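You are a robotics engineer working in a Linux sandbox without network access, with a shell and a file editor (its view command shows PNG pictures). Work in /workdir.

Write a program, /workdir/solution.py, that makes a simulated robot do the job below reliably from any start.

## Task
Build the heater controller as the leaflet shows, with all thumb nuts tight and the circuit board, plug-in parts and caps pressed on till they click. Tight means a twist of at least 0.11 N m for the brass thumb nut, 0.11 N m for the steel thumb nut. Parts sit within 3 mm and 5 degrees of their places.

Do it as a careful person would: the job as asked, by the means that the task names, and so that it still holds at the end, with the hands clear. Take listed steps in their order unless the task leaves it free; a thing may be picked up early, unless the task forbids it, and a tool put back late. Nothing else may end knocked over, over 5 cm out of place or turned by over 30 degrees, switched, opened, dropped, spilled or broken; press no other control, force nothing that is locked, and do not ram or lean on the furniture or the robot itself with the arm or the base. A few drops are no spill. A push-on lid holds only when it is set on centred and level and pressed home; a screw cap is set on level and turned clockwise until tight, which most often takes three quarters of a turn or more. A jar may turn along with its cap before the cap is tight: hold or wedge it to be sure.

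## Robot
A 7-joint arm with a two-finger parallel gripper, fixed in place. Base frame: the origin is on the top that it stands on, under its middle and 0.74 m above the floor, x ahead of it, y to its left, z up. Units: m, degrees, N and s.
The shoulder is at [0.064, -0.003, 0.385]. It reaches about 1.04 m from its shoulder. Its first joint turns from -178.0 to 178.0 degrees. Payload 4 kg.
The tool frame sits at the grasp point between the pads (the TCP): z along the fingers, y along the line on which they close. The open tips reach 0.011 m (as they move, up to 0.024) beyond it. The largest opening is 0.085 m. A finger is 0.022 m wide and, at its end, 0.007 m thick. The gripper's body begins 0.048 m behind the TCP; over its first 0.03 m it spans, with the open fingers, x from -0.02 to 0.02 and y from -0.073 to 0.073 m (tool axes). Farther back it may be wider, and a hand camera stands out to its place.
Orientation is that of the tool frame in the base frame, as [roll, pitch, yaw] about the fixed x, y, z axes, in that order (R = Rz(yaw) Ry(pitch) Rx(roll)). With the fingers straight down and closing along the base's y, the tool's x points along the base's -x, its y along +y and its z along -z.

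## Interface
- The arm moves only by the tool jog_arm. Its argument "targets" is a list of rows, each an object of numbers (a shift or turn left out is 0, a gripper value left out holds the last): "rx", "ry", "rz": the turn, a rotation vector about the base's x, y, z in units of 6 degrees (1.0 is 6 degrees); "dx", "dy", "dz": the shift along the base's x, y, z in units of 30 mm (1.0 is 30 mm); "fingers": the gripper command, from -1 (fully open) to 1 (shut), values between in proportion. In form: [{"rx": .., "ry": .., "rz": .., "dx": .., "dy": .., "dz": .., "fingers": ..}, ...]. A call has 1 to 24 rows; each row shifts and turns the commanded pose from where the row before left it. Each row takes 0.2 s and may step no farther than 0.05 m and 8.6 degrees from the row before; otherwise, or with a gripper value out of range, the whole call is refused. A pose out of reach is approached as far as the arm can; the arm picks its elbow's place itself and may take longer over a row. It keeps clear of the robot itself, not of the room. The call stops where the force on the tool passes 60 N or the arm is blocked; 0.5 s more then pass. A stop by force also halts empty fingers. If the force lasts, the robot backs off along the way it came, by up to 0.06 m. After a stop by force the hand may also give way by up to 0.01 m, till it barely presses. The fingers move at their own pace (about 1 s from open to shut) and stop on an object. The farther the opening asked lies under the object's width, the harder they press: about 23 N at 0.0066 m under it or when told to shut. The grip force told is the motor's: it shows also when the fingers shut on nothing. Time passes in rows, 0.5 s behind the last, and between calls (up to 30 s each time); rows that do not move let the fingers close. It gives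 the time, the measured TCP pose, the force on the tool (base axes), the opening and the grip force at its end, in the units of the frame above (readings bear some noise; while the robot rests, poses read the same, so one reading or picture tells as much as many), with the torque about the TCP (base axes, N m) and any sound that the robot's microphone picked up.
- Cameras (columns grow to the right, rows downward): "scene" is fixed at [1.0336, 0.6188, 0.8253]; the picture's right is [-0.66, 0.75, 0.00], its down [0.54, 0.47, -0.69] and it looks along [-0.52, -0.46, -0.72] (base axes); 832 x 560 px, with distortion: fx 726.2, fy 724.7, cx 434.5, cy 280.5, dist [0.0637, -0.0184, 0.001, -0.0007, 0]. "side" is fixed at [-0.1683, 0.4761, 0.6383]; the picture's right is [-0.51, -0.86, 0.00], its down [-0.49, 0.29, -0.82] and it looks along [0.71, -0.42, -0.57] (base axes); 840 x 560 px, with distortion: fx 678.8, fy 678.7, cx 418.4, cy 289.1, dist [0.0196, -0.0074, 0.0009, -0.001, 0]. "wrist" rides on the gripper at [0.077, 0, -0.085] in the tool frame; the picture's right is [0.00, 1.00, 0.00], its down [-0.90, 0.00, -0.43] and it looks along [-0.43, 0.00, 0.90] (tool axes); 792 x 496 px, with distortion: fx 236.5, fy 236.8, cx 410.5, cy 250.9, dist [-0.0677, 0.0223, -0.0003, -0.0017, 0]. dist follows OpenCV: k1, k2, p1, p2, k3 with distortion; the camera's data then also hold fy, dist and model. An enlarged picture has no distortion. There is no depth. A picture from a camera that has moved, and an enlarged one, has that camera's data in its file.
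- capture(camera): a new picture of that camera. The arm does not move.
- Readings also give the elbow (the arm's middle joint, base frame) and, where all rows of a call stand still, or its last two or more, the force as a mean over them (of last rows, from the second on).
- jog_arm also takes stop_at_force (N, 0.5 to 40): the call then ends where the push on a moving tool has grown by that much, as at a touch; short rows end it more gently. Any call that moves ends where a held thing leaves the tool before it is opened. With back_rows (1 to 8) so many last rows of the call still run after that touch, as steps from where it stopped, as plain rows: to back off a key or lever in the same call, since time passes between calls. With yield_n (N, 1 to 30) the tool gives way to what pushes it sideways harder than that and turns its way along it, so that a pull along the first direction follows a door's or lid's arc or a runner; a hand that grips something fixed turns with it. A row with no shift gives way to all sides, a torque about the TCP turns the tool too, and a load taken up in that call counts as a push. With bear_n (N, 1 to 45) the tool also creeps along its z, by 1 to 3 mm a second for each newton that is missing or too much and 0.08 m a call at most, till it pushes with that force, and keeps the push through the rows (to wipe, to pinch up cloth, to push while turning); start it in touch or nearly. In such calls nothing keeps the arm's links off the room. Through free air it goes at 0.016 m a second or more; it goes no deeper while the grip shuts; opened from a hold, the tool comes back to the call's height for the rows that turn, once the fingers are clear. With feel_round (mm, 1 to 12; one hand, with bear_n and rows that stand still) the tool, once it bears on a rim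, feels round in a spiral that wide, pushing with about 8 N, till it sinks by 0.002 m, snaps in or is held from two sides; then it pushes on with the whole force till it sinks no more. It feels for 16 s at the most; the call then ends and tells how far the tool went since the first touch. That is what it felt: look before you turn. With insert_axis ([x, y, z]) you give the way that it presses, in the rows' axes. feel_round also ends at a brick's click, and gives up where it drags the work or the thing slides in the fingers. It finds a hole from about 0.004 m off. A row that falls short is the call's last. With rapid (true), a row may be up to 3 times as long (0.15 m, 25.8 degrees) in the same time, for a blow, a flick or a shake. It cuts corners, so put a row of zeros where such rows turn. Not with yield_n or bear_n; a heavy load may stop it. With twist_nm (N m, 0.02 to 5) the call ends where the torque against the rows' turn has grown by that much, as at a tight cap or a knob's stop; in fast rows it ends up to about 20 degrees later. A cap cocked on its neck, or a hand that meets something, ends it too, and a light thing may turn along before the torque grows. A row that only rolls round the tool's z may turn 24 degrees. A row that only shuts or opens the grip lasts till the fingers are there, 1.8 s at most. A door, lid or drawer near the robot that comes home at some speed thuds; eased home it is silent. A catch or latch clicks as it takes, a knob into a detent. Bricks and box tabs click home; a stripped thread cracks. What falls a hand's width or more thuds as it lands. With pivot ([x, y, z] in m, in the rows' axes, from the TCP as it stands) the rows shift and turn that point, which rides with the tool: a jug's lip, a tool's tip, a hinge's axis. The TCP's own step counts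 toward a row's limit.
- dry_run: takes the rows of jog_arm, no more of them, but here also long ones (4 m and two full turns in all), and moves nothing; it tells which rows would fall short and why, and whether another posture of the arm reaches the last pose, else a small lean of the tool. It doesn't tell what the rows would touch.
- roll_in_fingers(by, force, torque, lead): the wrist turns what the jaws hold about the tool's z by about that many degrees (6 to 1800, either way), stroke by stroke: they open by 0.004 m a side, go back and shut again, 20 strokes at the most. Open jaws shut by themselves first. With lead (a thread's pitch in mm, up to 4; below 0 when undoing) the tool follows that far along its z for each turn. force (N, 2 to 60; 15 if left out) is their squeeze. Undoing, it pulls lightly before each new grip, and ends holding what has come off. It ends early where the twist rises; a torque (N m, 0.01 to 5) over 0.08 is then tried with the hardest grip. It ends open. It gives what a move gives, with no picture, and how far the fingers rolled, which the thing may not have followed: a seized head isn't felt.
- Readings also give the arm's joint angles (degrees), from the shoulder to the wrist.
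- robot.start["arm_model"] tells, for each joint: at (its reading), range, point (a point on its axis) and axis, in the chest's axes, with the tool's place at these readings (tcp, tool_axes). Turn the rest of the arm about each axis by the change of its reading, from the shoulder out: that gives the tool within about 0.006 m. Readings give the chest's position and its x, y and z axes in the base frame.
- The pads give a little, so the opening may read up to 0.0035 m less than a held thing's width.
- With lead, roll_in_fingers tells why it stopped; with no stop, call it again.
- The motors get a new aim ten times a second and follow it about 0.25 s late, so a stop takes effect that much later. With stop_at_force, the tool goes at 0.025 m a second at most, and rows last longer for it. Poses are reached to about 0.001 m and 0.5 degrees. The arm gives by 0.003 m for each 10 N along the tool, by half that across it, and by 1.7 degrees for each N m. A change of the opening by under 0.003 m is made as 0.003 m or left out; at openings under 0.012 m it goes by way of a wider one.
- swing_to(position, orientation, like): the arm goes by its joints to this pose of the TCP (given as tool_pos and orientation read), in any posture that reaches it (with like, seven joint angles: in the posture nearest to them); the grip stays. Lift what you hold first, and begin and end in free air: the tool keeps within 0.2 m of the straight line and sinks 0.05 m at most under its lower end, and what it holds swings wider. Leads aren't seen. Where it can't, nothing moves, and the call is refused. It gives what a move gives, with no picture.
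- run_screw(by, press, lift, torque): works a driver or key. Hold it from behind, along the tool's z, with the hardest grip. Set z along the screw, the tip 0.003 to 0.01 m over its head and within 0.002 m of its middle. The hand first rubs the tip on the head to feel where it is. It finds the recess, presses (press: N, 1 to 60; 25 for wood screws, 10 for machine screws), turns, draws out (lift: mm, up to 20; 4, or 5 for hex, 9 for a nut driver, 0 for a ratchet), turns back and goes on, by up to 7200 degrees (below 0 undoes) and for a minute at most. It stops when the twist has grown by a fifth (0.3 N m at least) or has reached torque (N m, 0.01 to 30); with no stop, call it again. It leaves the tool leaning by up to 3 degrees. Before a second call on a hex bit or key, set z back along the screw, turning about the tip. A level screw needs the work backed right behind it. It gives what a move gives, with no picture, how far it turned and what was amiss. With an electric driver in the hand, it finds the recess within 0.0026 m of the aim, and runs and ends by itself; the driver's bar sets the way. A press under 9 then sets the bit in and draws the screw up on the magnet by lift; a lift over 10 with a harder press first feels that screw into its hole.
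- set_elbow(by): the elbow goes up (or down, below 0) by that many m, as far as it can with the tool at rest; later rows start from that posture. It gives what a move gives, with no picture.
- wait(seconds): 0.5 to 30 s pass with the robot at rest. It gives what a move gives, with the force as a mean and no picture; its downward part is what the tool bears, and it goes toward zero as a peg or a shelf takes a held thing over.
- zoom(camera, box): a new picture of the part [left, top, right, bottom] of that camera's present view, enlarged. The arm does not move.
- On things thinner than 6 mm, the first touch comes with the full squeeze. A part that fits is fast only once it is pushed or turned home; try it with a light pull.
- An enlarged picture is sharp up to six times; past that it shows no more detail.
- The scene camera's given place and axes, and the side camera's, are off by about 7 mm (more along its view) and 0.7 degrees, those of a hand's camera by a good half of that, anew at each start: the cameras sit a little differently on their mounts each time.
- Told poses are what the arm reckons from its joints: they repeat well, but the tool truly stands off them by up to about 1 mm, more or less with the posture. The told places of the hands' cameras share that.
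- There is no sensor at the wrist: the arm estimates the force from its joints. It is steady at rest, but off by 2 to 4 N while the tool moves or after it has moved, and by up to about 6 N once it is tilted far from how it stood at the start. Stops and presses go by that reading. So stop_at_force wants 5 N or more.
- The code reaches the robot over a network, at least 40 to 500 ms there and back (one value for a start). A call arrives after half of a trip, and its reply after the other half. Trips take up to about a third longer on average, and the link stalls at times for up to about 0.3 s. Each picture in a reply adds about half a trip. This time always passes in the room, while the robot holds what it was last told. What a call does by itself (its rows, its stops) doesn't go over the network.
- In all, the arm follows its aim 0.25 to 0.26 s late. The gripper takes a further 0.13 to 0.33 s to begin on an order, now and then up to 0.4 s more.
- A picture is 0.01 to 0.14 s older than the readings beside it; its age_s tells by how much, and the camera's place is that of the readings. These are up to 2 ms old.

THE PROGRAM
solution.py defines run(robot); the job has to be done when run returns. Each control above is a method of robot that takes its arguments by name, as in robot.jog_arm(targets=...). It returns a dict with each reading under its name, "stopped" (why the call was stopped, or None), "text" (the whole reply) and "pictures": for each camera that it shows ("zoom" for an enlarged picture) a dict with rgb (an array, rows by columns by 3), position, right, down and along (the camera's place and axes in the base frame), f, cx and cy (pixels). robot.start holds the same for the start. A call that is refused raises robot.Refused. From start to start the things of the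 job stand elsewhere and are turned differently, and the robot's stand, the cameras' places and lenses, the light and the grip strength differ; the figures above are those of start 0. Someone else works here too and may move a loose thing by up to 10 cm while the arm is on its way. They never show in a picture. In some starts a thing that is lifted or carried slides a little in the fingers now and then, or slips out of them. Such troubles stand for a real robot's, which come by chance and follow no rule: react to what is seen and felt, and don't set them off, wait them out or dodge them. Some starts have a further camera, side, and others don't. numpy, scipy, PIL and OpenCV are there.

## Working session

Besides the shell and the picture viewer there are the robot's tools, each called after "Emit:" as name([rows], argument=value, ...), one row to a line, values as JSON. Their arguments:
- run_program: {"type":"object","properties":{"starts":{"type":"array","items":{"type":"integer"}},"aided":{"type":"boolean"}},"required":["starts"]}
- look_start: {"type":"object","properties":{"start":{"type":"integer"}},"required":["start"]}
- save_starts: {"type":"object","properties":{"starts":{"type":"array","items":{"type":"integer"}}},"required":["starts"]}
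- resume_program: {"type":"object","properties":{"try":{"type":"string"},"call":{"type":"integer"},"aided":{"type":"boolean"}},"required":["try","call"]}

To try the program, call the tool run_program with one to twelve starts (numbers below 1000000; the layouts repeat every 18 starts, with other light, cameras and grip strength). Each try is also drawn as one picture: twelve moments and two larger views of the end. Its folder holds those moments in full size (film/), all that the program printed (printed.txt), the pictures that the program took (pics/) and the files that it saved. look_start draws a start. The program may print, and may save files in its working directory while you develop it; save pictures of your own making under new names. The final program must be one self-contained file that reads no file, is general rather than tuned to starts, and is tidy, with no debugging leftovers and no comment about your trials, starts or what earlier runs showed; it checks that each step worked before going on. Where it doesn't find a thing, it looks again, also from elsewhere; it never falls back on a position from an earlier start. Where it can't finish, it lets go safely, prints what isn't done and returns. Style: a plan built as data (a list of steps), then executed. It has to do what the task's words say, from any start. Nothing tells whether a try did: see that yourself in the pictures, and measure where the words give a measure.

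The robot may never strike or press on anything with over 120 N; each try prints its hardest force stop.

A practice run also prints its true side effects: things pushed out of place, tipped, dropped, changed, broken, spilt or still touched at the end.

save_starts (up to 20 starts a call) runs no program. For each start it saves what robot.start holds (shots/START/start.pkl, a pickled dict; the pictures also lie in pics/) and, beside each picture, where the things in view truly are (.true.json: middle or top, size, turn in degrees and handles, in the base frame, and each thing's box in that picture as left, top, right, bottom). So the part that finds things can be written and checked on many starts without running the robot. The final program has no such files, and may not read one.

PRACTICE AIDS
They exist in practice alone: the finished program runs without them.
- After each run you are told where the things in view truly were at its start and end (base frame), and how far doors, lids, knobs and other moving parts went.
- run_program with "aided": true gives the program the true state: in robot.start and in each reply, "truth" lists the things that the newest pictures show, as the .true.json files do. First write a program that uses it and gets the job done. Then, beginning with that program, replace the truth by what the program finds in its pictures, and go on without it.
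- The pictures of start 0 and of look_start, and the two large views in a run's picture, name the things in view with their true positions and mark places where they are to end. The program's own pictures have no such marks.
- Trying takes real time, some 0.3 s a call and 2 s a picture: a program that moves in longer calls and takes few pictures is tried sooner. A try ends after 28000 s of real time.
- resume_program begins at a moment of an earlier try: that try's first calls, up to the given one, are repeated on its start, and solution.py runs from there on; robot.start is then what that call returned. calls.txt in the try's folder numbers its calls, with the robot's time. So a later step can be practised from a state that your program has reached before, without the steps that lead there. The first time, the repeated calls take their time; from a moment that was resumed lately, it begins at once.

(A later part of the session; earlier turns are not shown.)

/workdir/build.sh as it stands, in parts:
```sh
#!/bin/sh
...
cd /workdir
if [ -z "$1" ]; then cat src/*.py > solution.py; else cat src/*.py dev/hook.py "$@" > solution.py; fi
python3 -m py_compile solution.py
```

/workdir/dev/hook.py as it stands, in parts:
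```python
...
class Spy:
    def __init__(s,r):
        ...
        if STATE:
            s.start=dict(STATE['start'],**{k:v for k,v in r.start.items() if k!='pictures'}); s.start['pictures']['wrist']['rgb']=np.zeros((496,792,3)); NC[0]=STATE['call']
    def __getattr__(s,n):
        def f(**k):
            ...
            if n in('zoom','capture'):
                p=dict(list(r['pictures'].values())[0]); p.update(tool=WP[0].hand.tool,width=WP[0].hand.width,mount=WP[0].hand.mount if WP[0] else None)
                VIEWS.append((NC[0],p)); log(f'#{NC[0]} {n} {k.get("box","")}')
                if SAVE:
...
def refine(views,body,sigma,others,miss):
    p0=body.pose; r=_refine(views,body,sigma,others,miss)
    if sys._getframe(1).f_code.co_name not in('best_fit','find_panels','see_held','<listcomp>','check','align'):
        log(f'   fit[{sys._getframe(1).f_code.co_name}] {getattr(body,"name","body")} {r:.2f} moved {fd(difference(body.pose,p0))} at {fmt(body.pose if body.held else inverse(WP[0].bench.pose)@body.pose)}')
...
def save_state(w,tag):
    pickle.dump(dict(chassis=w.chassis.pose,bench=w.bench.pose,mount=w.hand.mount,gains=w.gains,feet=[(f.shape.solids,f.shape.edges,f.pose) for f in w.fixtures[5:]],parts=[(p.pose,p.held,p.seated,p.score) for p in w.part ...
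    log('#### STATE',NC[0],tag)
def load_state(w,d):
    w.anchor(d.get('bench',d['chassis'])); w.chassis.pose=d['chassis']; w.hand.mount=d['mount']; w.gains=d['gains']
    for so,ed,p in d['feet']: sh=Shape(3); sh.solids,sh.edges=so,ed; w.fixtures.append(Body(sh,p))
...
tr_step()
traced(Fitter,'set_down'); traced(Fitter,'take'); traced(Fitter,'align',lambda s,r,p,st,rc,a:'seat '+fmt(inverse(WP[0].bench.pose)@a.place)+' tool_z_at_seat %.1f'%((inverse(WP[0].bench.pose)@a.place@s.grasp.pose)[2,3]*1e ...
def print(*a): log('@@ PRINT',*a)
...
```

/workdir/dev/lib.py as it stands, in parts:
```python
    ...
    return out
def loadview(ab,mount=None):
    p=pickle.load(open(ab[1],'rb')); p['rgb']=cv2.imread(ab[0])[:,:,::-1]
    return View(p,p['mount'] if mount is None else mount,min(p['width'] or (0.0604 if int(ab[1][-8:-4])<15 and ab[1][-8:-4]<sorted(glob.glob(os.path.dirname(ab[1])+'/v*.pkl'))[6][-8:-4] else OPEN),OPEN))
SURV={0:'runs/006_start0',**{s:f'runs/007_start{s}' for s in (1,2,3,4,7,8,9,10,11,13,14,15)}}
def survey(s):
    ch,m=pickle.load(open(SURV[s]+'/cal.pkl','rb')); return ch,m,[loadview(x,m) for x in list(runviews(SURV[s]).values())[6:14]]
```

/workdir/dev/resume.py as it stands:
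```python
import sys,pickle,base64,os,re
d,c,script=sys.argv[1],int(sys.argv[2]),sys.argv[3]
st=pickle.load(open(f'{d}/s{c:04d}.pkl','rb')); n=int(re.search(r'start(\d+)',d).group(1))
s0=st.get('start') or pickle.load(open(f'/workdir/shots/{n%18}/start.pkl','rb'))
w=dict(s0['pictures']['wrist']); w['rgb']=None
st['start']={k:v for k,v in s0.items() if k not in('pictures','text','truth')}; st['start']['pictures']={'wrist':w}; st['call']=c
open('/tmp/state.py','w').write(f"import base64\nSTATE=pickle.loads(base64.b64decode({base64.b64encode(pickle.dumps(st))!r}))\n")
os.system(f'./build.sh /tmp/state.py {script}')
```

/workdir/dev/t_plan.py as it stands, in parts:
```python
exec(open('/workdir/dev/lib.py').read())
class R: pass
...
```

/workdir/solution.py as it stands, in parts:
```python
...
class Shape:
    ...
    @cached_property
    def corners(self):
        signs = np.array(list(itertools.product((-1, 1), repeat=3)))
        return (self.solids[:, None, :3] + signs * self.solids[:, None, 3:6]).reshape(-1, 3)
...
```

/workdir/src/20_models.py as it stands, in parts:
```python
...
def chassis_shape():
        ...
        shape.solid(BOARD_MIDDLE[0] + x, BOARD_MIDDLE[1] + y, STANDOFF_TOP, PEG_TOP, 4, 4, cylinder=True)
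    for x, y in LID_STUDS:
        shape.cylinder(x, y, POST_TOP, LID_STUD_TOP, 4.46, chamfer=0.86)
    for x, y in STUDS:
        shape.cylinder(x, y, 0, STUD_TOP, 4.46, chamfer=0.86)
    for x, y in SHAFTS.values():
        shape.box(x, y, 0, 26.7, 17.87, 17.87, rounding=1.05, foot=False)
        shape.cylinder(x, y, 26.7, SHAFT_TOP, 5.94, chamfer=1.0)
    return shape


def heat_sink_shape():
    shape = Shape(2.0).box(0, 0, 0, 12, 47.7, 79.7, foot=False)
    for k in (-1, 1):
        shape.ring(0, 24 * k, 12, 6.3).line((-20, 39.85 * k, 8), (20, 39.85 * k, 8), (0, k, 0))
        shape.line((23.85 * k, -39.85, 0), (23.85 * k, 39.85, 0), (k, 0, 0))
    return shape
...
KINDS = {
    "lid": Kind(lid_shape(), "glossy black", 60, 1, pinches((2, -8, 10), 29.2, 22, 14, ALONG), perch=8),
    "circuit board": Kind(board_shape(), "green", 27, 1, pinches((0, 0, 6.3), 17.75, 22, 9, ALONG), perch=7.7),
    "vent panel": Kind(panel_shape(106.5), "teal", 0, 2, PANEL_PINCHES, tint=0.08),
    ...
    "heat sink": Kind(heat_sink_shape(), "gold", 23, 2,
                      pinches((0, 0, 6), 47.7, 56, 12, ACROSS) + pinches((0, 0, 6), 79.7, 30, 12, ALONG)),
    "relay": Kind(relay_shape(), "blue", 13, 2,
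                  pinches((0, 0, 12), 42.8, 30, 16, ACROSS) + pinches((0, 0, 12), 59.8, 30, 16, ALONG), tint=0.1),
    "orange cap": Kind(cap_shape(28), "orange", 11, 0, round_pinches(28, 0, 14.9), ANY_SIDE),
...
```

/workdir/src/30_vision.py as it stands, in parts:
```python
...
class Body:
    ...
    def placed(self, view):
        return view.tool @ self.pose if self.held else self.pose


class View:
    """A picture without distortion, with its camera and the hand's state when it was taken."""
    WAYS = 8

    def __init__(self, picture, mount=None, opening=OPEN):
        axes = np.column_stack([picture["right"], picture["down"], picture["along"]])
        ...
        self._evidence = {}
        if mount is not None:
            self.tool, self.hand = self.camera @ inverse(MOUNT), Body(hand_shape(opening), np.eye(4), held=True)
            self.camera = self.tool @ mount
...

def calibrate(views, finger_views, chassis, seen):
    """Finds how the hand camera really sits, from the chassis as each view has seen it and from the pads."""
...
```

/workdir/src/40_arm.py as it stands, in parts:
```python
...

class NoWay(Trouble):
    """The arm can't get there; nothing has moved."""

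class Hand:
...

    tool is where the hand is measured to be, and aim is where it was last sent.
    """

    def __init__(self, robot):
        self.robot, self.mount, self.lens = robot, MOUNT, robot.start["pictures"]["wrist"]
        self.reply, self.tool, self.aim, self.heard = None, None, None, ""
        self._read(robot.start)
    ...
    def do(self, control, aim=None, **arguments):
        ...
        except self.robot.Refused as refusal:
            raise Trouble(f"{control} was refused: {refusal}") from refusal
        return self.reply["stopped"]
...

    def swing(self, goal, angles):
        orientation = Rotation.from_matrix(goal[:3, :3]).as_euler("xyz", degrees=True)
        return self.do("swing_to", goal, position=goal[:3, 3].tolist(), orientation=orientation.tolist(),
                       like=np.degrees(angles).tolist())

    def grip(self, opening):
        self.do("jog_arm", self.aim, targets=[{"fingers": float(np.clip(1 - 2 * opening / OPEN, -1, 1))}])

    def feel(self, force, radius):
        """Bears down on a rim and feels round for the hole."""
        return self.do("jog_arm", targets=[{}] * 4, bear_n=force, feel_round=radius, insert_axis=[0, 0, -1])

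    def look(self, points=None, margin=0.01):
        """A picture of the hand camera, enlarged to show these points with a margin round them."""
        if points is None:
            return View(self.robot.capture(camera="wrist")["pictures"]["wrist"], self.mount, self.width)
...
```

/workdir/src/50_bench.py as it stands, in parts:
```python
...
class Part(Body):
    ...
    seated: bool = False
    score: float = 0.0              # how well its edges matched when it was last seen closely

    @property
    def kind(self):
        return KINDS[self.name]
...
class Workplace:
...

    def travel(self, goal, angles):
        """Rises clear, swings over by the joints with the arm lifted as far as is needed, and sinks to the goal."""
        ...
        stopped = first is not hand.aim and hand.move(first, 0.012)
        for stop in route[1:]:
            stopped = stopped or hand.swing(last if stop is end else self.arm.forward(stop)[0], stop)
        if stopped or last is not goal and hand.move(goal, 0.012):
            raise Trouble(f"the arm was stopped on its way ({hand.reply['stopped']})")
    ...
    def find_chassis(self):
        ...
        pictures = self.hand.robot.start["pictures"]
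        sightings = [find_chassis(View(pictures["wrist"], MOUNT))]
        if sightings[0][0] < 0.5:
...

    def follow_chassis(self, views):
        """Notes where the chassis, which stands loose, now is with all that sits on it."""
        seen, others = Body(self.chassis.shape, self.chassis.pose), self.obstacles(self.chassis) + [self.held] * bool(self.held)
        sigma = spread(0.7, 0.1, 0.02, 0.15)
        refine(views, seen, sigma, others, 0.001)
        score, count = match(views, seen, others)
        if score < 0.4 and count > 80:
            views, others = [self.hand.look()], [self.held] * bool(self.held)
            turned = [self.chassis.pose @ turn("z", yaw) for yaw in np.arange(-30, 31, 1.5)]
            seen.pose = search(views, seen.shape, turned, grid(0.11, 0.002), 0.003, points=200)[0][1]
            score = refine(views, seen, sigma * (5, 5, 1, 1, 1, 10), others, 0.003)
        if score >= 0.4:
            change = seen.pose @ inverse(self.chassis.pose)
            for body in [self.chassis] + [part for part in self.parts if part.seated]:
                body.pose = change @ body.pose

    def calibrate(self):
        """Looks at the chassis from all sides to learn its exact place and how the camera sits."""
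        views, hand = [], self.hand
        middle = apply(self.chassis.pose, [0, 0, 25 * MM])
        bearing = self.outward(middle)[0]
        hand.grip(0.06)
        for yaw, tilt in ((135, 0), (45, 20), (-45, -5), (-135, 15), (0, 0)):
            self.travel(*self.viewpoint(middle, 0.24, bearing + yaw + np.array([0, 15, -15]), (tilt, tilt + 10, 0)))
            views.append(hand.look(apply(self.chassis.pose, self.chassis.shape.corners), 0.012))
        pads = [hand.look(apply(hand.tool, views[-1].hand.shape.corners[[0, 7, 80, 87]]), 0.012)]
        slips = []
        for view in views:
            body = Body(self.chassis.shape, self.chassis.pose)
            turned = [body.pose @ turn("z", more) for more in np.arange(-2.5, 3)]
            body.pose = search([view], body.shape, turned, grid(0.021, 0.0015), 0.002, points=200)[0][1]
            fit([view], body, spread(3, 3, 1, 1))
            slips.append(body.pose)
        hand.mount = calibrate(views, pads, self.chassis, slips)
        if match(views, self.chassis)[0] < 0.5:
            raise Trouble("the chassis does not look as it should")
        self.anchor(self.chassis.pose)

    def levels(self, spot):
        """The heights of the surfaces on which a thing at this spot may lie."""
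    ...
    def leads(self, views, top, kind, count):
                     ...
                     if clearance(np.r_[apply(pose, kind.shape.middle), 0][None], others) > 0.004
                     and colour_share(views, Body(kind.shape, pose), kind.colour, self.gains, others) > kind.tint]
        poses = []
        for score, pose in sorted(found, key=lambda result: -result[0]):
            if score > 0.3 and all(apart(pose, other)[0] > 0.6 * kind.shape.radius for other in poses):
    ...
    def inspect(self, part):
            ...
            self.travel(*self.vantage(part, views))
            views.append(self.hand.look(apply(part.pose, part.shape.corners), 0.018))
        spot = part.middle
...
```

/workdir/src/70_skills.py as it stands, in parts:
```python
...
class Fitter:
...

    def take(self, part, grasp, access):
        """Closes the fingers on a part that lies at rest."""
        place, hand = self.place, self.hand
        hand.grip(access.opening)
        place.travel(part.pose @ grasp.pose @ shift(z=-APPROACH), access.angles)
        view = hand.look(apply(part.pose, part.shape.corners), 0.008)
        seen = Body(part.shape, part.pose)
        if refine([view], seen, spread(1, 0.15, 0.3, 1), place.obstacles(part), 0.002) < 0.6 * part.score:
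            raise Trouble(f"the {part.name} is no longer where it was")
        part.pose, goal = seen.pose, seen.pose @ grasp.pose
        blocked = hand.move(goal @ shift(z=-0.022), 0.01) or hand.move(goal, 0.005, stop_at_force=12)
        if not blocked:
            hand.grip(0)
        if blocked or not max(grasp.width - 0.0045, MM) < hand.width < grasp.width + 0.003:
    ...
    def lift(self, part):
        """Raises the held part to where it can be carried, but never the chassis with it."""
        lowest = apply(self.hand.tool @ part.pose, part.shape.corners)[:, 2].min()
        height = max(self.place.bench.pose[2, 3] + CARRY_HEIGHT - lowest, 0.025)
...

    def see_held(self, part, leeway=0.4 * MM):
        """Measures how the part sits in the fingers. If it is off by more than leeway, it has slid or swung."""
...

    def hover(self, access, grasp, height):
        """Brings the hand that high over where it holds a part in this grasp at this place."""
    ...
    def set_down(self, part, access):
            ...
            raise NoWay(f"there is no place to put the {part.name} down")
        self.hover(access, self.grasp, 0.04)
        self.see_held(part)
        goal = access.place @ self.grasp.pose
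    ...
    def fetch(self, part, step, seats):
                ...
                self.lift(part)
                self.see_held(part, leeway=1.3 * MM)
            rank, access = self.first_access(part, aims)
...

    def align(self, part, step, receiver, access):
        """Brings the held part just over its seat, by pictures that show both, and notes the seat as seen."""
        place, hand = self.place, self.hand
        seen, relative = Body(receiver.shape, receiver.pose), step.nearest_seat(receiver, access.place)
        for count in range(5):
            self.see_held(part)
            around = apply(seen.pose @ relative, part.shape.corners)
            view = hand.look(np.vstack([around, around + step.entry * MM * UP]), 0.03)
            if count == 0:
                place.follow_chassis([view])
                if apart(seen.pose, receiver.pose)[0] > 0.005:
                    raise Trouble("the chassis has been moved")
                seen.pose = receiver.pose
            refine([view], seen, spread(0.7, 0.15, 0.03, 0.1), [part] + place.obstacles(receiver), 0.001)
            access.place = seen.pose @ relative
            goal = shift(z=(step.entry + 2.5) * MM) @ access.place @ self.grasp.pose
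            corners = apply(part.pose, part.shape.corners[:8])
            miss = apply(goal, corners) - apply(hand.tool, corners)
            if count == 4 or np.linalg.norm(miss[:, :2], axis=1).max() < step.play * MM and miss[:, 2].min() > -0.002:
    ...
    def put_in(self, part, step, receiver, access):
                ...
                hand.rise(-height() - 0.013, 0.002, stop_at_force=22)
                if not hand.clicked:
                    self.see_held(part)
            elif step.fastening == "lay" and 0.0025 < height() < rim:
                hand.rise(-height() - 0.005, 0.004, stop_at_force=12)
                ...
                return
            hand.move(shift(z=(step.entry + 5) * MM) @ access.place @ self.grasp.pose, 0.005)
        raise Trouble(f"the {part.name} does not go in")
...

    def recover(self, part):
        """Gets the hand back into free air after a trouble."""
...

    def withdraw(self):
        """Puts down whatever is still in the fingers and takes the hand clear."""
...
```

```bash
cd /workdir; cp -r src /tmp/src_013; python3 - <<'EOF'
def sub(p,a,b,n=1):
    s=open(p).read(); assert s.count(a)>=1,(p,a); open(p,'w').write(s.replace(a,b) if n==0 else s.replace(a,b,n))
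def between(p,a,b,new):
    s=open(p).read(); i=s.index(a); j=s.index(b,i) if b else len(s); open(p,'w').write(s[:i]+new+s[j:])
# ---- models
p='src/20_models.py'
sub(p,'''    for x, y in LID_STUDS:
        shape.cylinder(x, y, POST_TOP, LID_STUD_TOP, 4.46, chamfer=0.86)
    for x, y in STUDS:
        shape.cylinder(x, y, 0, STUD_TOP, 4.46, chamfer=0.86)
    for x, y in SHAFTS.values():
        shape.box(x, y, 0, 26.7, 17.87, 17.87, rounding=1.05, foot=False)
        shape.cylinder(x, y, 26.7, SHAFT_TOP, 5.94, chamfer=1.0)
''','''    for x, y in SHAFTS.values():
        shape.box(x, y, 0, 26.7, 17.87, 17.87, rounding=1.05, foot=False)
    shape.pitch = 1.5
    for x, y in STUDS:
        shape.cylinder(x, y, 0, STUD_TOP, 4.46, chamfer=0.86)
    for x, y in SHAFTS.values():
        shape.cylinder(x, y, 26.7, SHAFT_TOP, 5.94, chamfer=1.0)
    shape.pitch = 0.8
    for x, y in LID_STUDS:
        shape.cylinder(x, y, POST_TOP, LID_STUD_TOP, 4.46, chamfer=0.86)
''')
sub(p,'''perch=8),''','''perch=8, tint=0),''')
sub(p,'''perch=7.7),''','''perch=7.7,
                          tint=0),''')
sub(p,'''pinches((0, 0, 6), 79.7, 30, 12, ALONG)),''','''pinches((0, 0, 6), 79.7, 30, 12, ALONG), tint=0.05),''')
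sub(p,'''ALONG), tint=0.1),''','''ALONG), tint=0.03),''')
# ---- hand
p='src/40_arm.py'
sub(p,'''class NoWay(Trouble):
    """The arm can't get there; nothing has moved."""''','''class NoWay(Trouble):
    """The arm can't get there, or the robot has refused to."""''')
sub(p,'''        self.robot, self.mount, self.lens = robot, MOUNT, robot.start["pictures"]["wrist"]
''','''        self.robot, self.mount, self.lenses = robot, MOUNT, robot.start["pictures"]
        self.outlooks = {name: View(lens).camera for name, lens in self.lenses.items() if name != "wrist"}
''')
sub(p,'''    tool is where the hand is measured to be, and aim is where it was last sent.
''','''    tool is where the hand is measured to be, aim is where it was last sent, and outlooks are the fixed cameras' poses.
''')
sub(p,'''raise Trouble(f"{control} was refused''','''raise NoWay(f"{control} was refused''')
between(p,'    def look(self, points=None',None,'''    def zoom(self, name, camera, points, margin):
        """A picture of the named camera, enlarged to show these points with a margin round them."""
        lens, local = self.lenses[name], apply(inverse(camera), points)
        local[:, 2] = np.maximum(local[:, 2], 0.02)
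        local[:, :2] = np.clip(local[:, :2], -2 * local[:, 2:], 2 * local[:, 2:])
        size, dist = np.array(lens["rgb"].shape[1::-1]), np.array(lens.get("dist") or [0] * 5, float)
        matrix = np.array([[lens["f"], 0, lens["cx"]], [0, lens["f"], lens["cy"]], [0, 0, 1]])
        pixels = cv2.projectPoints(local, np.zeros(3), np.zeros(3), matrix, dist)[0][:, 0]
        border = margin * lens["f"] / local[:, 2:]
        low, high = np.maximum((pixels - border).min(0), 0), np.minimum((pixels + border).max(0), size)
        half = size / 2 * np.clip(np.max((high - low) / size), 1 / 6, 0.9)
        middle = np.clip((low + high) / 2, half, size - half)
        box = np.round(np.r_[middle - half, middle + half]).astype(int).tolist()
        return self.robot.zoom(camera=name, box=box)["pictures"]["zoom"]

    def look(self, points=None, margin=0.01):
        """A view of the hand camera: of these points, or all that it shows."""
        if points is None:
            return View(self.robot.capture(camera="wrist")["pictures"]["wrist"]).on_hand(self.mount, self.width)
        view = View(self.zoom("wrist", self.tool @ self.mount, points, margin)).on_hand(self.mount, self.width)
        self.tool = view.tool
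        return view

    def watch(self, points, margin=0.01):
        """A view of these points from each fixed camera."""
        return [View(self.zoom(name, camera, points, margin)).placed(camera, self.tool, self.width)
                for name, camera in self.outlooks.items()]
''')
p='src/30_vision.py'
sub(p,'def __init__(self, picture, mount=None, opening=OPEN):','def __init__(self, picture):')
between(p,'        if mount is not None:\n','    @property\n    def eye','''
    def placed(self, camera, tool, opening):
        """Sets where the camera really was, and where and how wide open the hand was."""
        self.camera, self.tool, self.hand = camera, tool, Body(hand_shape(opening), IDENTITY, held=True)
        return self

    def on_hand(self, mount, opening):
        tool = self.camera @ inverse(MOUNT)
        return self.placed(tool @ mount, tool, opening)

''')
# ---- bench
p='src/50_bench.py'
sub(p,'''        for stop in route[1:]:
            stopped = stopped or hand.swing(last if stop is end else self.arm.forward(stop)[0], stop)
''','''        for stop in route[1:]:
            stopped = stopped or self.swing(last if stop is end else self.arm.forward(stop)[0], stop)
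''')
sub(p,'''    def travel(self, goal, angles):''','''    def swing(self, goal, angles):
        """Swings the arm into this posture; where the robot refuses, in stages, and else by straight moves."""
        hand = self.hand
        for share in (1, 0.8, 1, 0.5, 1, 0.3, 1):
            stop = hand.angles + share * (angles - hand.angles)
            with suppress(NoWay):
                stopped = hand.swing(goal if share == 1 else self.arm.forward(stop)[0], stop)
                if stopped or share == 1:
                    return stopped
        stops = [self.arm.forward(stop)[0] for stop in np.linspace(hand.angles, angles, 6)[1:-1]] + [goal]
        if not any(hand.move(stop) for stop in stops) and apart(hand.tool, goal)[0] > 0.005:
            raise NoWay("the arm can't reach its goal")
        return hand.reply["stopped"]

    def travel(self, goal, angles):''')
sub(p,'''find_chassis(View(pictures["wrist"], MOUNT))''','''find_chassis(View(pictures["wrist"]).on_hand(MOUNT, OPEN))''')
between(p,'    def follow_chassis(self, views):','    def calibrate(self):','''    def follow_chassis(self, views):
        """Notes where the fixed cameras show the chassis, which stands loose, and all that sits on it."""
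        riders = [self.chassis] + [part for part in self.parts if part.seated]
        others = self.obstacles(self.chassis) + [part for part in self.parts if part.held]
        seen, sigma = Body(self.chassis.shape, self.chassis.pose), spread(1, 0.02, 0.01, 0.4)
        if not views or refine(views, seen, sigma, others, 0.002) < 0.35:
            views = [self.hand.look()] + self.hand.watch(seen.outline, 0.11)
            others, stayed = [body for body in others if body not in riders], Body(seen.shape, self.chassis.pose)
            turned = [self.chassis.pose @ turn("z", yaw) for yaw in np.arange(-30, 31, 1.5)]
            seen.pose = search(views, seen.shape, turned, grid(0.11, 0.002), 0.003, points=150)[0][1]
            if refine(views, seen, 5 * sigma, others, 0.003) < max(0.2, 1.5 * match(views, stayed, others)[0]):
                return
        change = seen.pose @ inverse(self.chassis.pose)
        for body in riders:
            body.pose = change @ body.pose

    def sighted(self, body, views, *screens):
        """Where the hand camera shows a body, which the arm's small errors put a little off its true place."""
        seen = Body(body.shape, body.pose)
        refine(views, seen, spread(0.7, 0.3, 0.03, 0.1), [*screens] + self.obstacles(body, *screens), 0.0015)
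        return seen.pose

''')
between(p,'    def calibrate(self):','    def levels(self','''    def calibrate(self):
        """Looks at the chassis from all sides to learn its exact place and how the cameras sit."""
        views, overviews, hand, chassis = [], [], self.hand, self.chassis
        middle = apply(chassis.pose, [0, 0, 25 * MM])
        bearing = self.outward(middle)[0]
        hand.grip(0.06)
        overviews.append(hand.watch(chassis.outline, 0.035))
        for yaw, tilt in ((135, 0), (45, 20), (-45, -5), (-135, 15), (0, 0)):
            self.travel(*self.viewpoint(middle, 0.24, bearing + yaw + np.array([0, 15, -15]), (tilt, tilt + 10, 0)))
            views.append(hand.look(chassis.outline, 0.012))
            overviews.append(hand.watch(chassis.outline, 0.035))
        pads = [hand.look(apply(hand.tool, views[-1].hand.shape.corners[[0, 7, 80, 87]]), 0.012)]
        hand.mount = calibrate(views, pads, chassis, [sight_chassis([view], chassis, 0.021)[1] for view in views])
        if match(views, chassis)[0] < 0.5:
            raise Trouble("the chassis does not look as it should")
        self.anchor(chassis.pose)
        for name, pictures in zip(list(hand.outlooks), zip(*overviews)):
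            score, pose = sight_chassis(pictures, chassis, 0.04)
            hand.outlooks[name] = chassis.pose @ inverse(pose) @ hand.outlooks[name]
            if score < 0.3:
                del hand.outlooks[name]

''')
sub(p,'''views.append(self.hand.look(apply(part.pose, part.shape.corners), 0.018))''','''views.append(self.hand.look(part.outline, 0.018))''')
sub(p,'''self.gains, others) > kind.tint

''','''self.gains, others) >= kind.tint

''')
p='src/30_vision.py'
sub(p,'''        return view.tool @ self.pose if self.held else self.pose
''','''        return view.tool @ self.pose if self.held else self.pose

    @property
    def outline(self):
        return apply(self.pose, self.shape.corners)
''')
sub(p,'''def calibrate(views, finger_views''','''def sight_chassis(views, chassis, reach):
    """Where the chassis shows to cameras whose places are not yet well known: (score, pose)."""
    turned = [chassis.pose @ turn("z", more) for more in np.arange(-2.5, 3)]
    seen = Body(chassis.shape, search(views, chassis.shape, turned, grid(reach, 0.0015), 0.002, points=200)[0][1])
    fit(views, seen, spread(3, 3, 1, 1))
    return fit(views, seen, spread(10, 10, 1, 1), reaches=(4, 3, 3)), seen.pose


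def calibrate(views, finger_views''')
# ---- skills
p='src/70_skills.py'
between(p,'    def take(self','        blocked = hand.move','''    def take(self, part, grasp, access):
        """Closes the fingers on a part that lies at rest."""
        place, hand = self.place, self.hand
        hand.grip(access.opening)
        place.travel(part.pose @ grasp.pose @ shift(z=-APPROACH), access.angles)
        view, seen = hand.look(part.outline, 0.008), Body(part.shape, part.pose)
        if refine([view], seen, spread(1, 0.15, 0.3, 1), place.obstacles(part), 0.002) > 0.6 * part.score:
            part.pose = seen.pose
        elif part.doubted is None or np.linalg.norm(part.middle - part.doubted) > 0.002:
            part.doubted = part.middle
            raise Trouble(f"the {part.name} is no longer where it was")
        goal = part.pose @ grasp.pose
''')
sub(p,'''lowest = apply(self.hand.tool @ part.pose, part.shape.corners)[:, 2].min()''','''lowest = apply(self.hand.tool, part.outline)[:, 2].min()''')
between(p,'    def see_held(self','    def hover(self','''    def see_held(self, part, overviews=None, leeway=0.5 * MM):
        """Measures how the part sits in the fingers. If it is off by more than leeway, it has slid or swung."""
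        if not self.still_held(part):
            raise Trouble(f"the {part.name} has slipped out")
        hand, before, firm = self.hand, part.pose, np.r_[np.array([1.0, 0.2, 0.3]) * MM, np.radians([0.5, 2.0, 0.5])]
        views = [hand.look(apply(hand.tool, part.outline), 0.012)]
        views += hand.watch(apply(hand.tool, part.outline), 0.02) if overviews is None else overviews
        score = refine(views, part, firm, [], 0.002)
        pivot = shift(z=tip_reach(hand.width) - 0.007)
        swung = [pivot @ turn("y", angle) @ inverse(pivot) @ before for angle in np.r_[-40:-10:2, -10:10, 10:41:2]]
        slides = np.arange(-10, 16, 0.25)[:, None] * MM * unit(-hand.tool[2, :3] * (1, 0, 1))
        slides = np.vstack([slides, lattice(np.arange(-8, 8.1, 0.8), [0], np.arange(-8, 12, 0.8)) * MM])
        found = search(views, part.shape, swung, slides, 0.5 * MM, held=True)[:4]
        bodies = [Body(part.shape, pose, held=True) for _, pose in found]
        scores = [refine(views, body, firm / 2, [], 0.001) for body in bodies]
        if max(scores) > score + (0.06 if apart(part.pose, before)[0] < leeway else 0.0):
            score, part.pose = max(scores), bodies[int(np.argmax(scores))].pose
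        part.score, self.grasp.pose = max(score, 0.5), inverse(part.pose)
        if match(views[:1], part)[0] < 0.3:
            raise Trouble(f"the {part.name} can't be made out in the fingers")

''')
sub(p,'''        self.hover(access, self.grasp, 0.04)
        self.see_held(part)''','''        self.hover(access, self.grasp, 0.04)
        self.see_held(part, [])''')
sub(p,'''self.see_held(part, leeway=1.3 * MM)''','''self.see_held(part, [] if part.kind.patch else None, leeway=1.3 * MM)''')
between(p,'    def align(self','            goal = shift(z=(step.entry + 2.5)','''    def align(self, part, step, receiver, access):
        """Brings the held part just over its seat, by pictures that show both, and notes the seat as seen."""
        place, hand = self.place, self.hand
        relative, views = step.nearest_seat(receiver, access.place), []
        for count in range(5):
            around = apply(receiver.pose @ relative, part.shape.corners)
            views.append(hand.look(np.vstack([around, around + step.entry * MM * UP]), 0.03))
            overviews = hand.watch(np.vstack([place.chassis.outline, apply(hand.tool, part.outline)]))
            if count == 0:
                place.follow_chassis(overviews)
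                if apart(receiver.pose @ relative, access.place)[0] > 0.006:
                    raise Trouble("the chassis has been moved")
            seen = place.sighted(receiver, views, part)
            for view in overviews:
                view.camera = seen @ inverse(receiver.pose) @ view.camera
            self.see_held(part, overviews)
            access.place = seen @ relative
''')
sub(p,'''                if not hand.clicked:
                    self.see_held(part)
''','''                if not hand.clicked:
                    self.see_held(part, [])
''')
between(p,'            hand.move(shift(z=(step.entry + 5) * MM)','    def recover(self','''            if hand.move(shift(z=(step.entry + 5) * MM) @ access.place @ self.grasp.pose, 0.005, stop_at_force=9):
                return
        raise Trouble(f"the {part.name} does not go in")

    def push(self, part, access, force):
        """Presses on the middle of a part with the shut fingers."""
        hand = self.hand
        top = frame((0, 0, part.shape.corners[:, 2].max()), self.grasp.pose[:3, :3]) @ shift(z=-tip_reach(0))
        over = max(part.pose[2, 3] - access.place[2, 3], 0) + 0.015
        hand.grip(0)
        self.hover(access, Grasp(top, 0.0), over)
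        hand.rise(-over - 0.02, 0.003, stop_at_force=force)
        hand.move(shift(z=over + 0.03) @ access.place @ top, 0.012)

    def lay(self, part, access):
        """Lets go of the part, or eases it down if it has been let go of too high."""
        if part.held:
            self.let_go(part, access.opening)
        else:
            self.push(part, access, 12)
        return True

    def press(self, part, access):
        """Lets go and, if the part hasn't clicked yet, pushes it home. Tells if it clicked."""
        if part.held:
            self.let_go(part, access.opening)
        if not self.hand.clicked:
            self.push(part, access, 38)
        return self.hand.clicked

    def screw(self, part, access):
        """Runs a nut down its stud and tightens it, then once more and harder. Tells if it got tight."""
        hand, stops = self.hand, 0
        if not part.held:
            self.take(part, self.grasp, access)
        for _ in range(7):
            stopped = hand.do("roll_in_fingers", by=900, force=15 + 10 * stops, torque=0.14 + 0.06 * stops, lead=THREAD_PITCH)
            stops = stops + 1 if "twist" in (stopped or "") else 0
            if stops == 2 or hand.width < 0.01:
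                break
            centred = access.place[:3, 3] + (self.grasp.pose[2, 3] + MM) * UP
            hand.move(frame(centred, hand.aim[:3, :3]), 0.002, stop_at_force=8)
        self.let_go(part, access.opening)
        return stops == 2

    def check(self, part, step, receiver, access):
        """Looks at the part from two sides and tells whether it sits in its seat."""
        place, hand, relative = self.place, self.hand, step.nearest_seat(receiver, access.place)
        part.pose = access.place
        views = [hand.look(part.outline, 0.025)]
        with suppress(NoWay):
            place.travel(*place.vantage(part, views))
            views.append(hand.look(part.outline, 0.025))
        place.follow_chassis(hand.watch(place.chassis.outline))
        part.pose, others = receiver.pose @ relative, place.obstacles(part)
        seat = place.sighted(receiver, views, part) @ relative
        shifts = grid(0.0015, 0.0005, np.arange(-1.5, step.entry + 6, 0.5) * MM)
        part.pose = search(views, part.shape, [seat], shifts, 0.0005, others, points=200)[0][1]
        part.score = refine(views, part, spread(0.7, 1, 1, 1), others, 0.001)
        miss, angle = difference(part.pose, seat)[:3], apart(part.pose, seat)[1]
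        access.place = receiver.pose @ relative
        part.pose = access.place @ inverse(seat) @ part.pose
        part.started = part.score > 0.45 and miss[2] < (step.entry - 1.5) * MM
        return part.score > 0.45 and np.linalg.norm(miss) < 0.0026 and angle < 4

''')
between(p,'    def withdraw(self):',None,'''    def withdraw(self):
        """Puts down whatever is still in the fingers and takes the hand clear."""
        part = self.place.held
        if part and self.still_held(part):
            with suppress(Trouble):
                self.set_down(part, self.first_access(part, list(self.planner.aims(part, None, []))[1:])[1])
        with suppress(Trouble):
            if part and self.still_held(part):
                self.hand.rise(self.place.level - self.hand.tool[2, 3], 0.005, stop_at_force=6)
                self.let_go(part, self.origin.opening)
            self.hand.rise(0.08)
''')
p='src/50_bench.py'
sub(p,'''    score: float = 0.0              # how well its edges matched when it was last seen closely
''','''    score: float = 0.0              # how well its edges matched when it was last seen closely
    doubted: np.ndarray = None      # where it last failed to show from right above
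''')
# ---- dev
p='dev/lib.py'
between(p,'def loadview(','SURV=','''def loadview(ab,mount=None):
    p=pickle.load(open(ab[1],'rb')); p['rgb']=cv2.imread(ab[0])[:,:,::-1]; w=min(p['width'] or 0,OPEN)
    if p.get('outlook') is not None: return View(p).placed(p['outlook'],p['tool'],w)
    return View(p).on_hand(p['mount'] if mount is None else mount,w)
''')
p='dev/hook.py'
sub(p,"mount=WP[0].hand.mount if WP[0] else None)","mount=WP[0].hand.mount if WP[0] else None,outlook=WP[0].hand.outlooks.get(k['camera']))")
sub(p,"""VIEWS.append((NC[0],p)); log(f'#{NC[0]} {n} {k.get("box","")}')""","""log(f'#{NC[0]} {n} {k["camera"]}')""")
sub(p,"""s.start['pictures']['wrist']['rgb']=np.zeros((496,792,3)); NC[0]=STATE['call']""","""NC[0]=STATE['call']
            for q in s.start['pictures'].values(): q['rgb']=np.zeros(q['rgb'],np.uint8)""")
sub(p,"""{'wrist':dict(v['wrist'],rgb=None)})""","""{n:dict(q,rgb=q['rgb'].shape) for n,q in v.items()})""")
sub(p,"mount=w.hand.mount,gains","mount=w.hand.mount,outlooks=w.hand.outlooks,gains")
sub(p,"w.hand.mount=d['mount'];","w.hand.mount=d['mount']; w.hand.outlooks=d['outlooks'];")
sub(p,"'see_held','<listcomp>','check','align'):","'see_held','<listcomp>','check'):")
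sub(p,"traced(Fitter,'set_down');","""_sc=sight_chassis
def sight_chassis(views,ch,reach):
    r=_sc(views,ch,reach)
    if reach>0.03: log(f'== fixed camera {r[0]:.2f}',fd(difference(r[1],ch.pose)))
    return r
traced(Fitter,'set_down');""")
open('dev/resume.py','w').write('''import sys,pickle,base64,os,re
d,c,script=sys.argv[1],int(sys.argv[2]),sys.argv[3]
st=pickle.load(open(f'{d}/s{c:04d}.pkl','rb')); st['start']={k:v for k,v in st['start'].items() if k not in('text','truth')}; st['call']=c
open('/tmp/state.py','w').write(f"import base64\\nSTATE=pickle.loads(base64.b64decode({base64.b64encode(pickle.dumps(st))!r}))\\n")
os.system(f'./build.sh /tmp/state.py {script}')
''')
EOF
grep -n "\.outline(" src/*.py | cut -c1-120; python3 - <<'EOF'
import pickle
s=pickle.load(open('/workdir/shots/0/start.pkl','rb')); print({k:(type(v).__name__) for k,v in s['pictures']['scene'].items()})
EOF
```

```text
src/30_vision.py:88:        points, directions, facing = body.shape.outline(apply(inverse(pose), self.eye))
{'position': 'ndarray', 'right': 'ndarray', 'down': 'ndarray', 'along': 'ndarray', 'f': 'float', 'cx': 'float', 'cy': 'float', 'fy': 'float', 'dist': 'ndarray', 'model': 'str', 'age_s': 'float', 'rgb': 'ndarray'}
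```

```bash
cd /workdir; python3 - <<'EOF'
import re,glob
for p in glob.glob('src/*.py'):
    s=open(p).read(); s=re.sub(r'\.outline\b(?!\()','.corners',s)
    s=s.replace('''    def outline(self):
        return apply(self.pose, self.shape.corners)''','''    def corners(self):
        return apply(self.pose, self.shape.corners)''')
    s=s.replace('''        size, dist = np.array(lens["rgb"].shape[1::-1]), np.array(lens.get("dist") or [0] * 5, float)
''','''        size = np.array(lens["rgb"].shape[1::-1])
''').replace('matrix, dist)[0][:, 0]','matrix, lens.get("dist"))[0][:, 0]')
    open(p,'w').write(s)
EOF
cat > dev/x_some.py <<'EOF'
_R=run
def run(robot):
    f=Fitter.fit_part
    Fitter.fit_part=lambda self,part,step: (f(self,part,step) or True) if any(k in part.name for k in ONLY) else True
    _R(robot)
ATTEMPTS=3
EOF
echo "ONLY=['silver','vent']" > /tmp/only.py; ./build.sh /tmp/only.py dev/x_some.py; python3 -m pyflakes solution.py 2>/dev/null | head
```

```text
(no output)
```

Emit:
run_program(starts=[1,14])

```text
start 1: the program ran to its end; ended at 314 s after 194 calls; force stops 0; side effects: none; picture: runs/015_start1/film.png
truly, at the start (base frame, m): gold heat sink middle [0.883, 0.118, 0.017], turned 99.0 degrees; white relay middle [0.791, 0.113, 0.021], turned -40.0 degrees; silver socket panel middle [0.337, -0.101, 0.036], turned -180.0 degrees; black mains panel middle [0.337, -0.159, 0.036], turned -180.0 degrees; teal vent panel middle [0.357, 0.006, 0.036], turned -180.0 degrees; teal vent panel middle [0.317, -0.047, 0.036], turned -180.0 degrees; black controller lid middle [0.81, -0.095, 0.027], turned -180.0 degrees; brass thumb nut middle [0.333, 0.148, 0.008], turned -154.0 degrees; brass thumb nut middle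 [0.466, 0.08, 0.017], turned 163.0 degrees; green circuit board middle [0.372, 0.08, 0.024], turned -180.0 degrees; red fuse middle [0.691, 0.008, 0.018], turned 79.0 degrees; blue timer module middle [0.575, 0.125, 0.018], turned -16.0 degrees; yellow capacitor middle [0.732, 0.045, 0.018], turned -161.0 degrees; purple sensor module middle [0.598, 0.047, 0.018], turned 161.0 degrees; steel thumb nut middle [0.52, 0.046, 0.017], turned -178.0 degrees; steel thumb nut middle [0.265, 0.026, 0.017], turned 35.0 degrees
truly, at the end (base frame, m): gold heat sink middle [0.883, 0.118, 0.017], turned 99.0 degrees; white relay middle [0.791, 0.113, 0.021], turned -40.0 degrees; silver socket panel middle [0.572, 0.003, 0.043], turned -180.0 degrees; black mains panel middle [0.337, -0.159, 0.036], turned 180.0 degrees; teal vent panel middle [0.662, -0.06, 0.043], turned 90.0 degrees; teal vent panel middle [0.482, -0.06, 0.043], turned 90.0 degrees; black controller lid middle [0.81, -0.095, 0.027], turned 180.0 degrees; brass thumb nut middle [0.333, 0.149, 0.008], turned -153.0 degrees; brass thumb nut middle [0.466, 0.08, 0.017], turned 163.0 degrees; green circuit board middle [0.372, 0.08, 0.024], turned 180.0 degrees; red fuse middle [0.691, 0.008, 0.018], turned 78.0 degrees; blue timer module middle [0.575, 0.125, 0.018], turned -16.0 degrees; yellow capacitor middle [0.732, 0.045, 0.018], turned -161.0 degrees; purple sensor module middle [0.598, 0.047, 0.018], turned 161.0 degrees; steel thumb nut middle [0.52, 0.046, 0.017], turned -178.0 degrees; steel thumb nut middle [0.265, 0.026, 0.017], turned 35.0 degrees
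seated 3 troubles 0

start 14: the program ran to its end; ended at 341 s after 216 calls; force stops 0; side effects: none; picture: runs/015_start14/film.png
truly, at the start (base frame, m): gold heat sink middle [0.802, -0.435, 0.017], turned 52.0 degrees; white relay middle [0.67, -0.346, 0.021], turned -89.0 degrees; silver socket panel middle [0.273, -0.133, 0.036], turned 135.0 degrees; black mains panel middle [0.232, -0.174, 0.036], turned 135.0 degrees; teal vent panel middle [0.363, -0.071, 0.036], turned 135.0 degrees; teal vent panel middle [0.297, -0.081, 0.036], turned 135.0 degrees; black controller lid middle [0.612, -0.463, 0.027], turned 135.0 degrees; brass thumb nut middle [0.279, 0.014, 0.017], turned 47.0 degrees; brass thumb nut middle [0.367, 0.015, 0.017], turned 28.0 degrees; green circuit board middle [0.426, -0.03, 0.024], turned 135.0 degrees; red fuse middle [0.604, -0.149, 0.018], turned 177.0 degrees; blue timer module middle [0.435, -0.121, 0.018], turned 46.0 degrees; yellow capacitor middle [0.611, -0.301, 0.018], turned -69.0 degrees; purple sensor module middle [0.488, -0.069, 0.018], turned -115.0 degrees; steel thumb nut middle [0.533, -0.086, 0.017], turned 85.0 degrees; steel thumb nut middle [0.4, -0.156, 0.017], turned 10.0 degrees
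truly, at the end (base frame, m): gold heat sink middle [0.802, -0.435, 0.017], turned 52.0 degrees; white relay middle [0.67, -0.346, 0.021], turned -89.0 degrees; silver socket panel middle [0.512, -0.225, 0.043], turned 135.0 degrees; black mains panel middle [0.232, -0.174, 0.036], turned 135.0 degrees; teal vent panel middle [0.532, -0.333, 0.043], turned -135.0 degrees; teal vent panel middle [0.405, -0.206, 0.043], turned -135.0 degrees; black controller lid middle [0.612, -0.463, 0.027], turned 135.0 degrees; brass thumb nut middle [0.279, 0.014, 0.017], turned 47.0 degrees; brass thumb nut middle [0.367, 0.015, 0.017], turned 28.0 degrees; green circuit board middle [0.426, -0.03, 0.024], turned 135.0 degrees; red fuse middle [0.604, -0.149, 0.018], turned 177.0 degrees; blue timer module middle [0.435, -0.121, 0.018], turned 45.0 degrees; yellow capacitor middle [0.611, -0.301, 0.018], turned -69.0 degrees; purple sensor module middle [0.488, -0.069, 0.018], turned -115.0 degrees; steel thumb nut middle [0.533, -0.086, 0.017], turned 85.0 degrees; steel thumb nut middle [0.4, -0.156, 0.017], turned 10.0 degrees
seated 3 troubles 1
```

```bash
cd /workdir; export OMP_NUM_THREADS=1; for s in 1 14; do grep -E "fixed camera" runs/015_start$s/log.txt; awk '/^#[0-9]/{n=$1} /begin silver/{on=1} on&&/see_held|sighted|follow_ch|== check|TROUBLE|== align|TOUCH|best_grasp/{print n, $0}' runs/015_start$s/log.txt | sed -E 's/ t=[0-9/]+ jog_arm//; s/ at \[.*//; s/ +/ /g' | cut -c1-120 | awk -v s=$s 's==14&&NR<=62 || s==1&&NR<=20'; done
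```

```text
== fixed camera 0.86 [-1.11 -10.44 2.07 | 0.09 0.09 -0.43]
== fixed camera 0.81 [2.49 -5.22 5.91 | -0.53 0.23 0.30]
#48 == best_grasp silver panel 0s cost 9.0 tilt 10 w 2.9 open 14.8 gcost 0.4 [2.14 0.00 51.48 | 180.00 10.00 0.00]
#63 == see_held silver panel 3s 0.82 [6.68 -0.18 52.53 | 179.88 9.95 -0.01]
#68 fit[follow_chassis] body 0.84 moved [0.03 -0.04 -0.01 | -0.00 -0.00 0.01]
#68 fit[sighted] body 0.72 moved [-0.22 0.57 0.30 | -0.01 0.01 0.00]
#69 == see_held silver panel 2s 0.69 [6.82 -0.09 50.34 | -179.92 10.14 0.04]
#73 fit[sighted] body 0.71 moved [-0.24 0.42 0.27 | -0.02 0.02 0.00]
#74 == see_held silver panel 2s 0.75 [6.92 -0.02 50.62 | 179.98 10.20 0.04]
#78 fit[sighted] body 0.71 moved [-0.26 0.35 0.23 | -0.03 0.02 0.00]
#79 == see_held silver panel 1s 0.79 [6.82 0.01 50.72 | 179.95 10.15 0.06]
#83 fit[sighted] body 0.71 moved [-0.23 0.36 0.22 | -0.04 0.03 -0.01]
#84 == see_held silver panel 2s 0.74 [6.86 0.13 50.69 | 179.88 10.23 0.02]
#88 fit[sighted] body 0.71 moved [-0.23 0.33 0.25 | -0.05 0.03 -0.02]
#89 == see_held silver panel 2s 0.74 [6.87 0.09 50.78 | 179.86 10.21 0.03]
#89 == align silver panel 24s seat [-0.19 60.32 0.19 | -0.05 0.03 -0.01] tool_z_at_seat 51.4
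#90 #90 {'stop_at_force': 7, 'n': 14, 'd': [0.0, 0.0, -55.72]} -> [2.0 60.0 52.4] F=[-0.7, 0.3, -1.5] w=2.8 g=38.2 stopp
#98 fit[follow_chassis] body 0.85 moved [-0.02 -0.04 -0.01 | 0.00 -0.00 -0.02]
#98 fit[sighted] body 0.79 moved [-0.64 0.17 0.43 | -0.02 -0.01 0.01]
#98 == check silver panel 6s True 0.91 [0.20 59.91 0.73 | -0.19 0.31 0.14]
#103 == best_grasp vent panel 0s cost 8.2 tilt 10 w 2.9 open 14.8 gcost 0.2 [2.14 0.00 49.98 | 180.00 10.00 0.00]
#114 == see_held vent panel 3s 0.72 [6.39 -0.19 49.97 | -179.90 9.90 0.11]
== fixed camera 0.83 [0.35 -7.63 14.72 | -0.07 0.25 0.11]
== fixed camera 0.81 [5.85 3.41 8.37 | -0.04 0.20 -0.36]
#47 == best_grasp silver panel 0s cost 14.6 tilt 15 w 2.9 open 14.8 gcost 2.3 [4.17 0.00 52.53 | 180.00 15.00 0.00]
#55 == see_held silver panel RAISED Trouble the silver panel has slipped out
#55 @@ TROUBLE silver panel the silver panel has slipped out
#69 == best_grasp silver panel 0s cost 15.2 tilt 15 w 2.9 open 14.8 gcost 2.3 [4.17 0.00 52.53 | 180.00 15.00 0.00]
#80 == see_held silver panel 3s 0.71 [10.03 -0.14 51.85 | 180.00 15.42 0.00]
#87 fit[follow_chassis] body 0.68 moved [0.11 -0.00 -0.00 | -0.00 0.00 0.00]
#87 fit[sighted] body 0.76 moved [0.18 -0.12 0.50 | 0.01 0.03 -0.02]
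#88 == see_held silver panel 1s 0.69 [10.65 0.03 50.32 | 179.92 15.66 -0.03]
#92 fit[sighted] body 0.75 moved [0.12 -0.21 0.59 | 0.01 0.05 -0.00]
#93 == see_held silver panel 2s 0.62 [10.70 0.07 50.09 | 179.82 15.66 0.02]
#97 fit[sighted] body 0.76 moved [0.07 -0.23 0.66 | 0.01 0.07 -0.00]
#98 == see_held silver panel 2s 0.66 [10.33 -0.01 50.32 | 179.85 15.41 0.07]
#102 fit[sighted] body 0.76 moved [0.09 -0.24 0.70 | 0.01 0.08 0.00]
#103 == see_held silver panel 2s 0.64 [10.22 0.04 50.41 | 179.93 15.36 0.02]
#107 fit[sighted] body 0.76 moved [0.08 -0.26 0.69 | 0.01 0.10 0.01]
#108 == see_held silver panel 2s 0.66 [10.26 0.05 50.59 | 179.85 15.41 0.01]
#108 == align silver panel 25s seat [0.31 59.99 0.62 | -0.06 0.08 0.01] tool_z_at_seat 52.1
#109 #109 {'stop_at_force': 7, 'n': 15, 'd': [0.0, 0.0, -56.06]} -> [3.6 59.9 52.8] F=[0.8, 1.3, 0.7] w=2.7 g=35.8 stopp
#117 fit[follow_chassis] body 0.75 moved [-0.04 -0.04 0.00 | 0.00 0.00 0.02]
#117 fit[sighted] body 0.60 moved [-0.01 -0.20 0.55 | 0.01 0.04 0.12]
#117 == check silver panel 6s True 0.92 [0.38 60.18 1.13 | 0.66 -0.18 0.00]
#122 == best_grasp vent panel 0s cost 7.3 tilt 10 w 2.9 open 14.8 gcost 0.2 [2.14 0.00 49.98 | 180.00 10.00 0.00]
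#133 == see_held vent panel 3s 0.65 [7.02 -0.12 49.86 | -179.97 10.26 0.07]
#139 fit[follow_chassis] body 0.62 moved [0.02 0.02 -0.00 | 0.00 -0.00 -0.01]
#139 fit[sighted] body 0.75 moved [-0.14 0.02 0.53 | -0.01 0.02 -0.03]
#140 == see_held vent panel 1s 0.80 [6.92 -0.32 49.42 | -179.74 10.32 0.06]
#144 fit[sighted] body 0.73 moved [-0.11 -0.04 0.49 | -0.01 0.03 -0.03]
#145 == see_held vent panel 1s 0.77 [6.92 -0.38 49.00 | -179.63 10.27 0.02]
#149 fit[sighted] body 0.72 moved [-0.10 0.06 0.53 | -0.01 0.03 -0.04]
#150 == see_held vent panel 1s 0.82 [6.88 -0.42 49.81 | -179.64 10.42 0.09]
#154 fit[sighted] body 0.73 moved [-0.05 0.07 0.59 | -0.02 0.04 -0.04]
#155 == see_held vent panel 1s 0.80 [7.09 -0.44 49.65 | -179.59 10.42 0.08]
#155 == align vent panel 19s seat [90.04 0.03 0.56 | 0.02 0.04 89.97] tool_z_at_seat 50.7
#156 #156 {'stop_at_force': 7, 'n': 14, 'd': [0.0, 0.0, -55.96]} -> [89.7 2.2 51.1] F=[0.5, 1.0, -0.1] w=2.7 g=35.7 stop
#164 fit[follow_chassis] body 0.76 moved [0.00 -0.01 -0.00 | -0.00 -0.00 -0.02]
#164 fit[sighted] body 0.75 moved [-0.04 -0.06 0.63 | -0.00 0.01 0.02]
#164 == check vent panel 6s True 0.88 [90.09 0.24 1.23 | 0.07 -0.02 90.15]
#169 == best_grasp vent panel 0s cost 12.8 tilt 15 w 2.9 open 14.8 gcost 0.1 [2.17 0.00 48.03 | 180.00 15.00 0.00]
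#180 == see_held vent panel 3s 0.56 [10.81 -0.25 47.15 | -179.88 15.21 0.18]
#185 fit[follow_chassis] body 0.82 moved [-0.09 0.02 0.00 | 0.00 -0.00 0.01]
#185 fit[sighted] body 0.85 moved [0.02 0.38 0.44 | 0.00 0.01 0.02]
#186 == see_held vent panel 1s 0.81 [10.73 -0.29 47.03 | -179.88 15.42 0.16]
#190 fit[sighted] body 0.86 moved [-0.01 0.35 0.38 | 0.00 0.02 0.02]
#191 == see_held vent panel 1s 0.76 [10.98 -0.25 46.75 | -179.87 15.48 0.10]
#195 fit[sighted] body 0.83 moved [0.05 0.28 0.43 | -0.00 0.03 0.02]
#196 == see_held vent panel 1s 0.73 [10.98 -0.39 46.67 | -179.75 15.47 0.19]
#200 fit[sighted] body 0.83 moved [0.09 0.32 0.43 | 0.00 0.04 0.02]
#201 == see_held vent panel 1s 0.76 [10.85 -0.33 46.82 | -179.79 15.43 0.15]
#205 fit[sighted] body 0.82 moved [0.13 0.31 0.41 | 0.00 0.05 0.02]
#206 == see_held vent panel 2s 0.75 [10.68 -0.34 46.95 | -179.81 15.36 0.18]
#206 == align vent panel 25s seat [-90.16 0.28 0.46 | 0.03 0.03 90.02] tool_z_at_seat 48.6
#207 #207 {'stop_at_force': 7, 'n': 15, 'd': [0.0, 0.0, -56.2]} -> [-90.2 2.7 49.0] F=[0.8, 0.0, 0.2] w=2.7 g=35.2 stopp
#215 fit[follow_chassis] body 0.83 moved [0.08 -0.00 -0.00 | 0.00 -0.00 0.00]
#215 fit[sighted] body 0.79 moved [0.02 0.03 0.22 | -0.02 0.03 0.04]
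#215 == check vent panel 5s True 0.82 [-90.32 0.78 0.97 | 0.54 0.14 90.09]
```

```bash
cd /workdir
./build.sh dev/x_none.py
```

```text
(no output)
```

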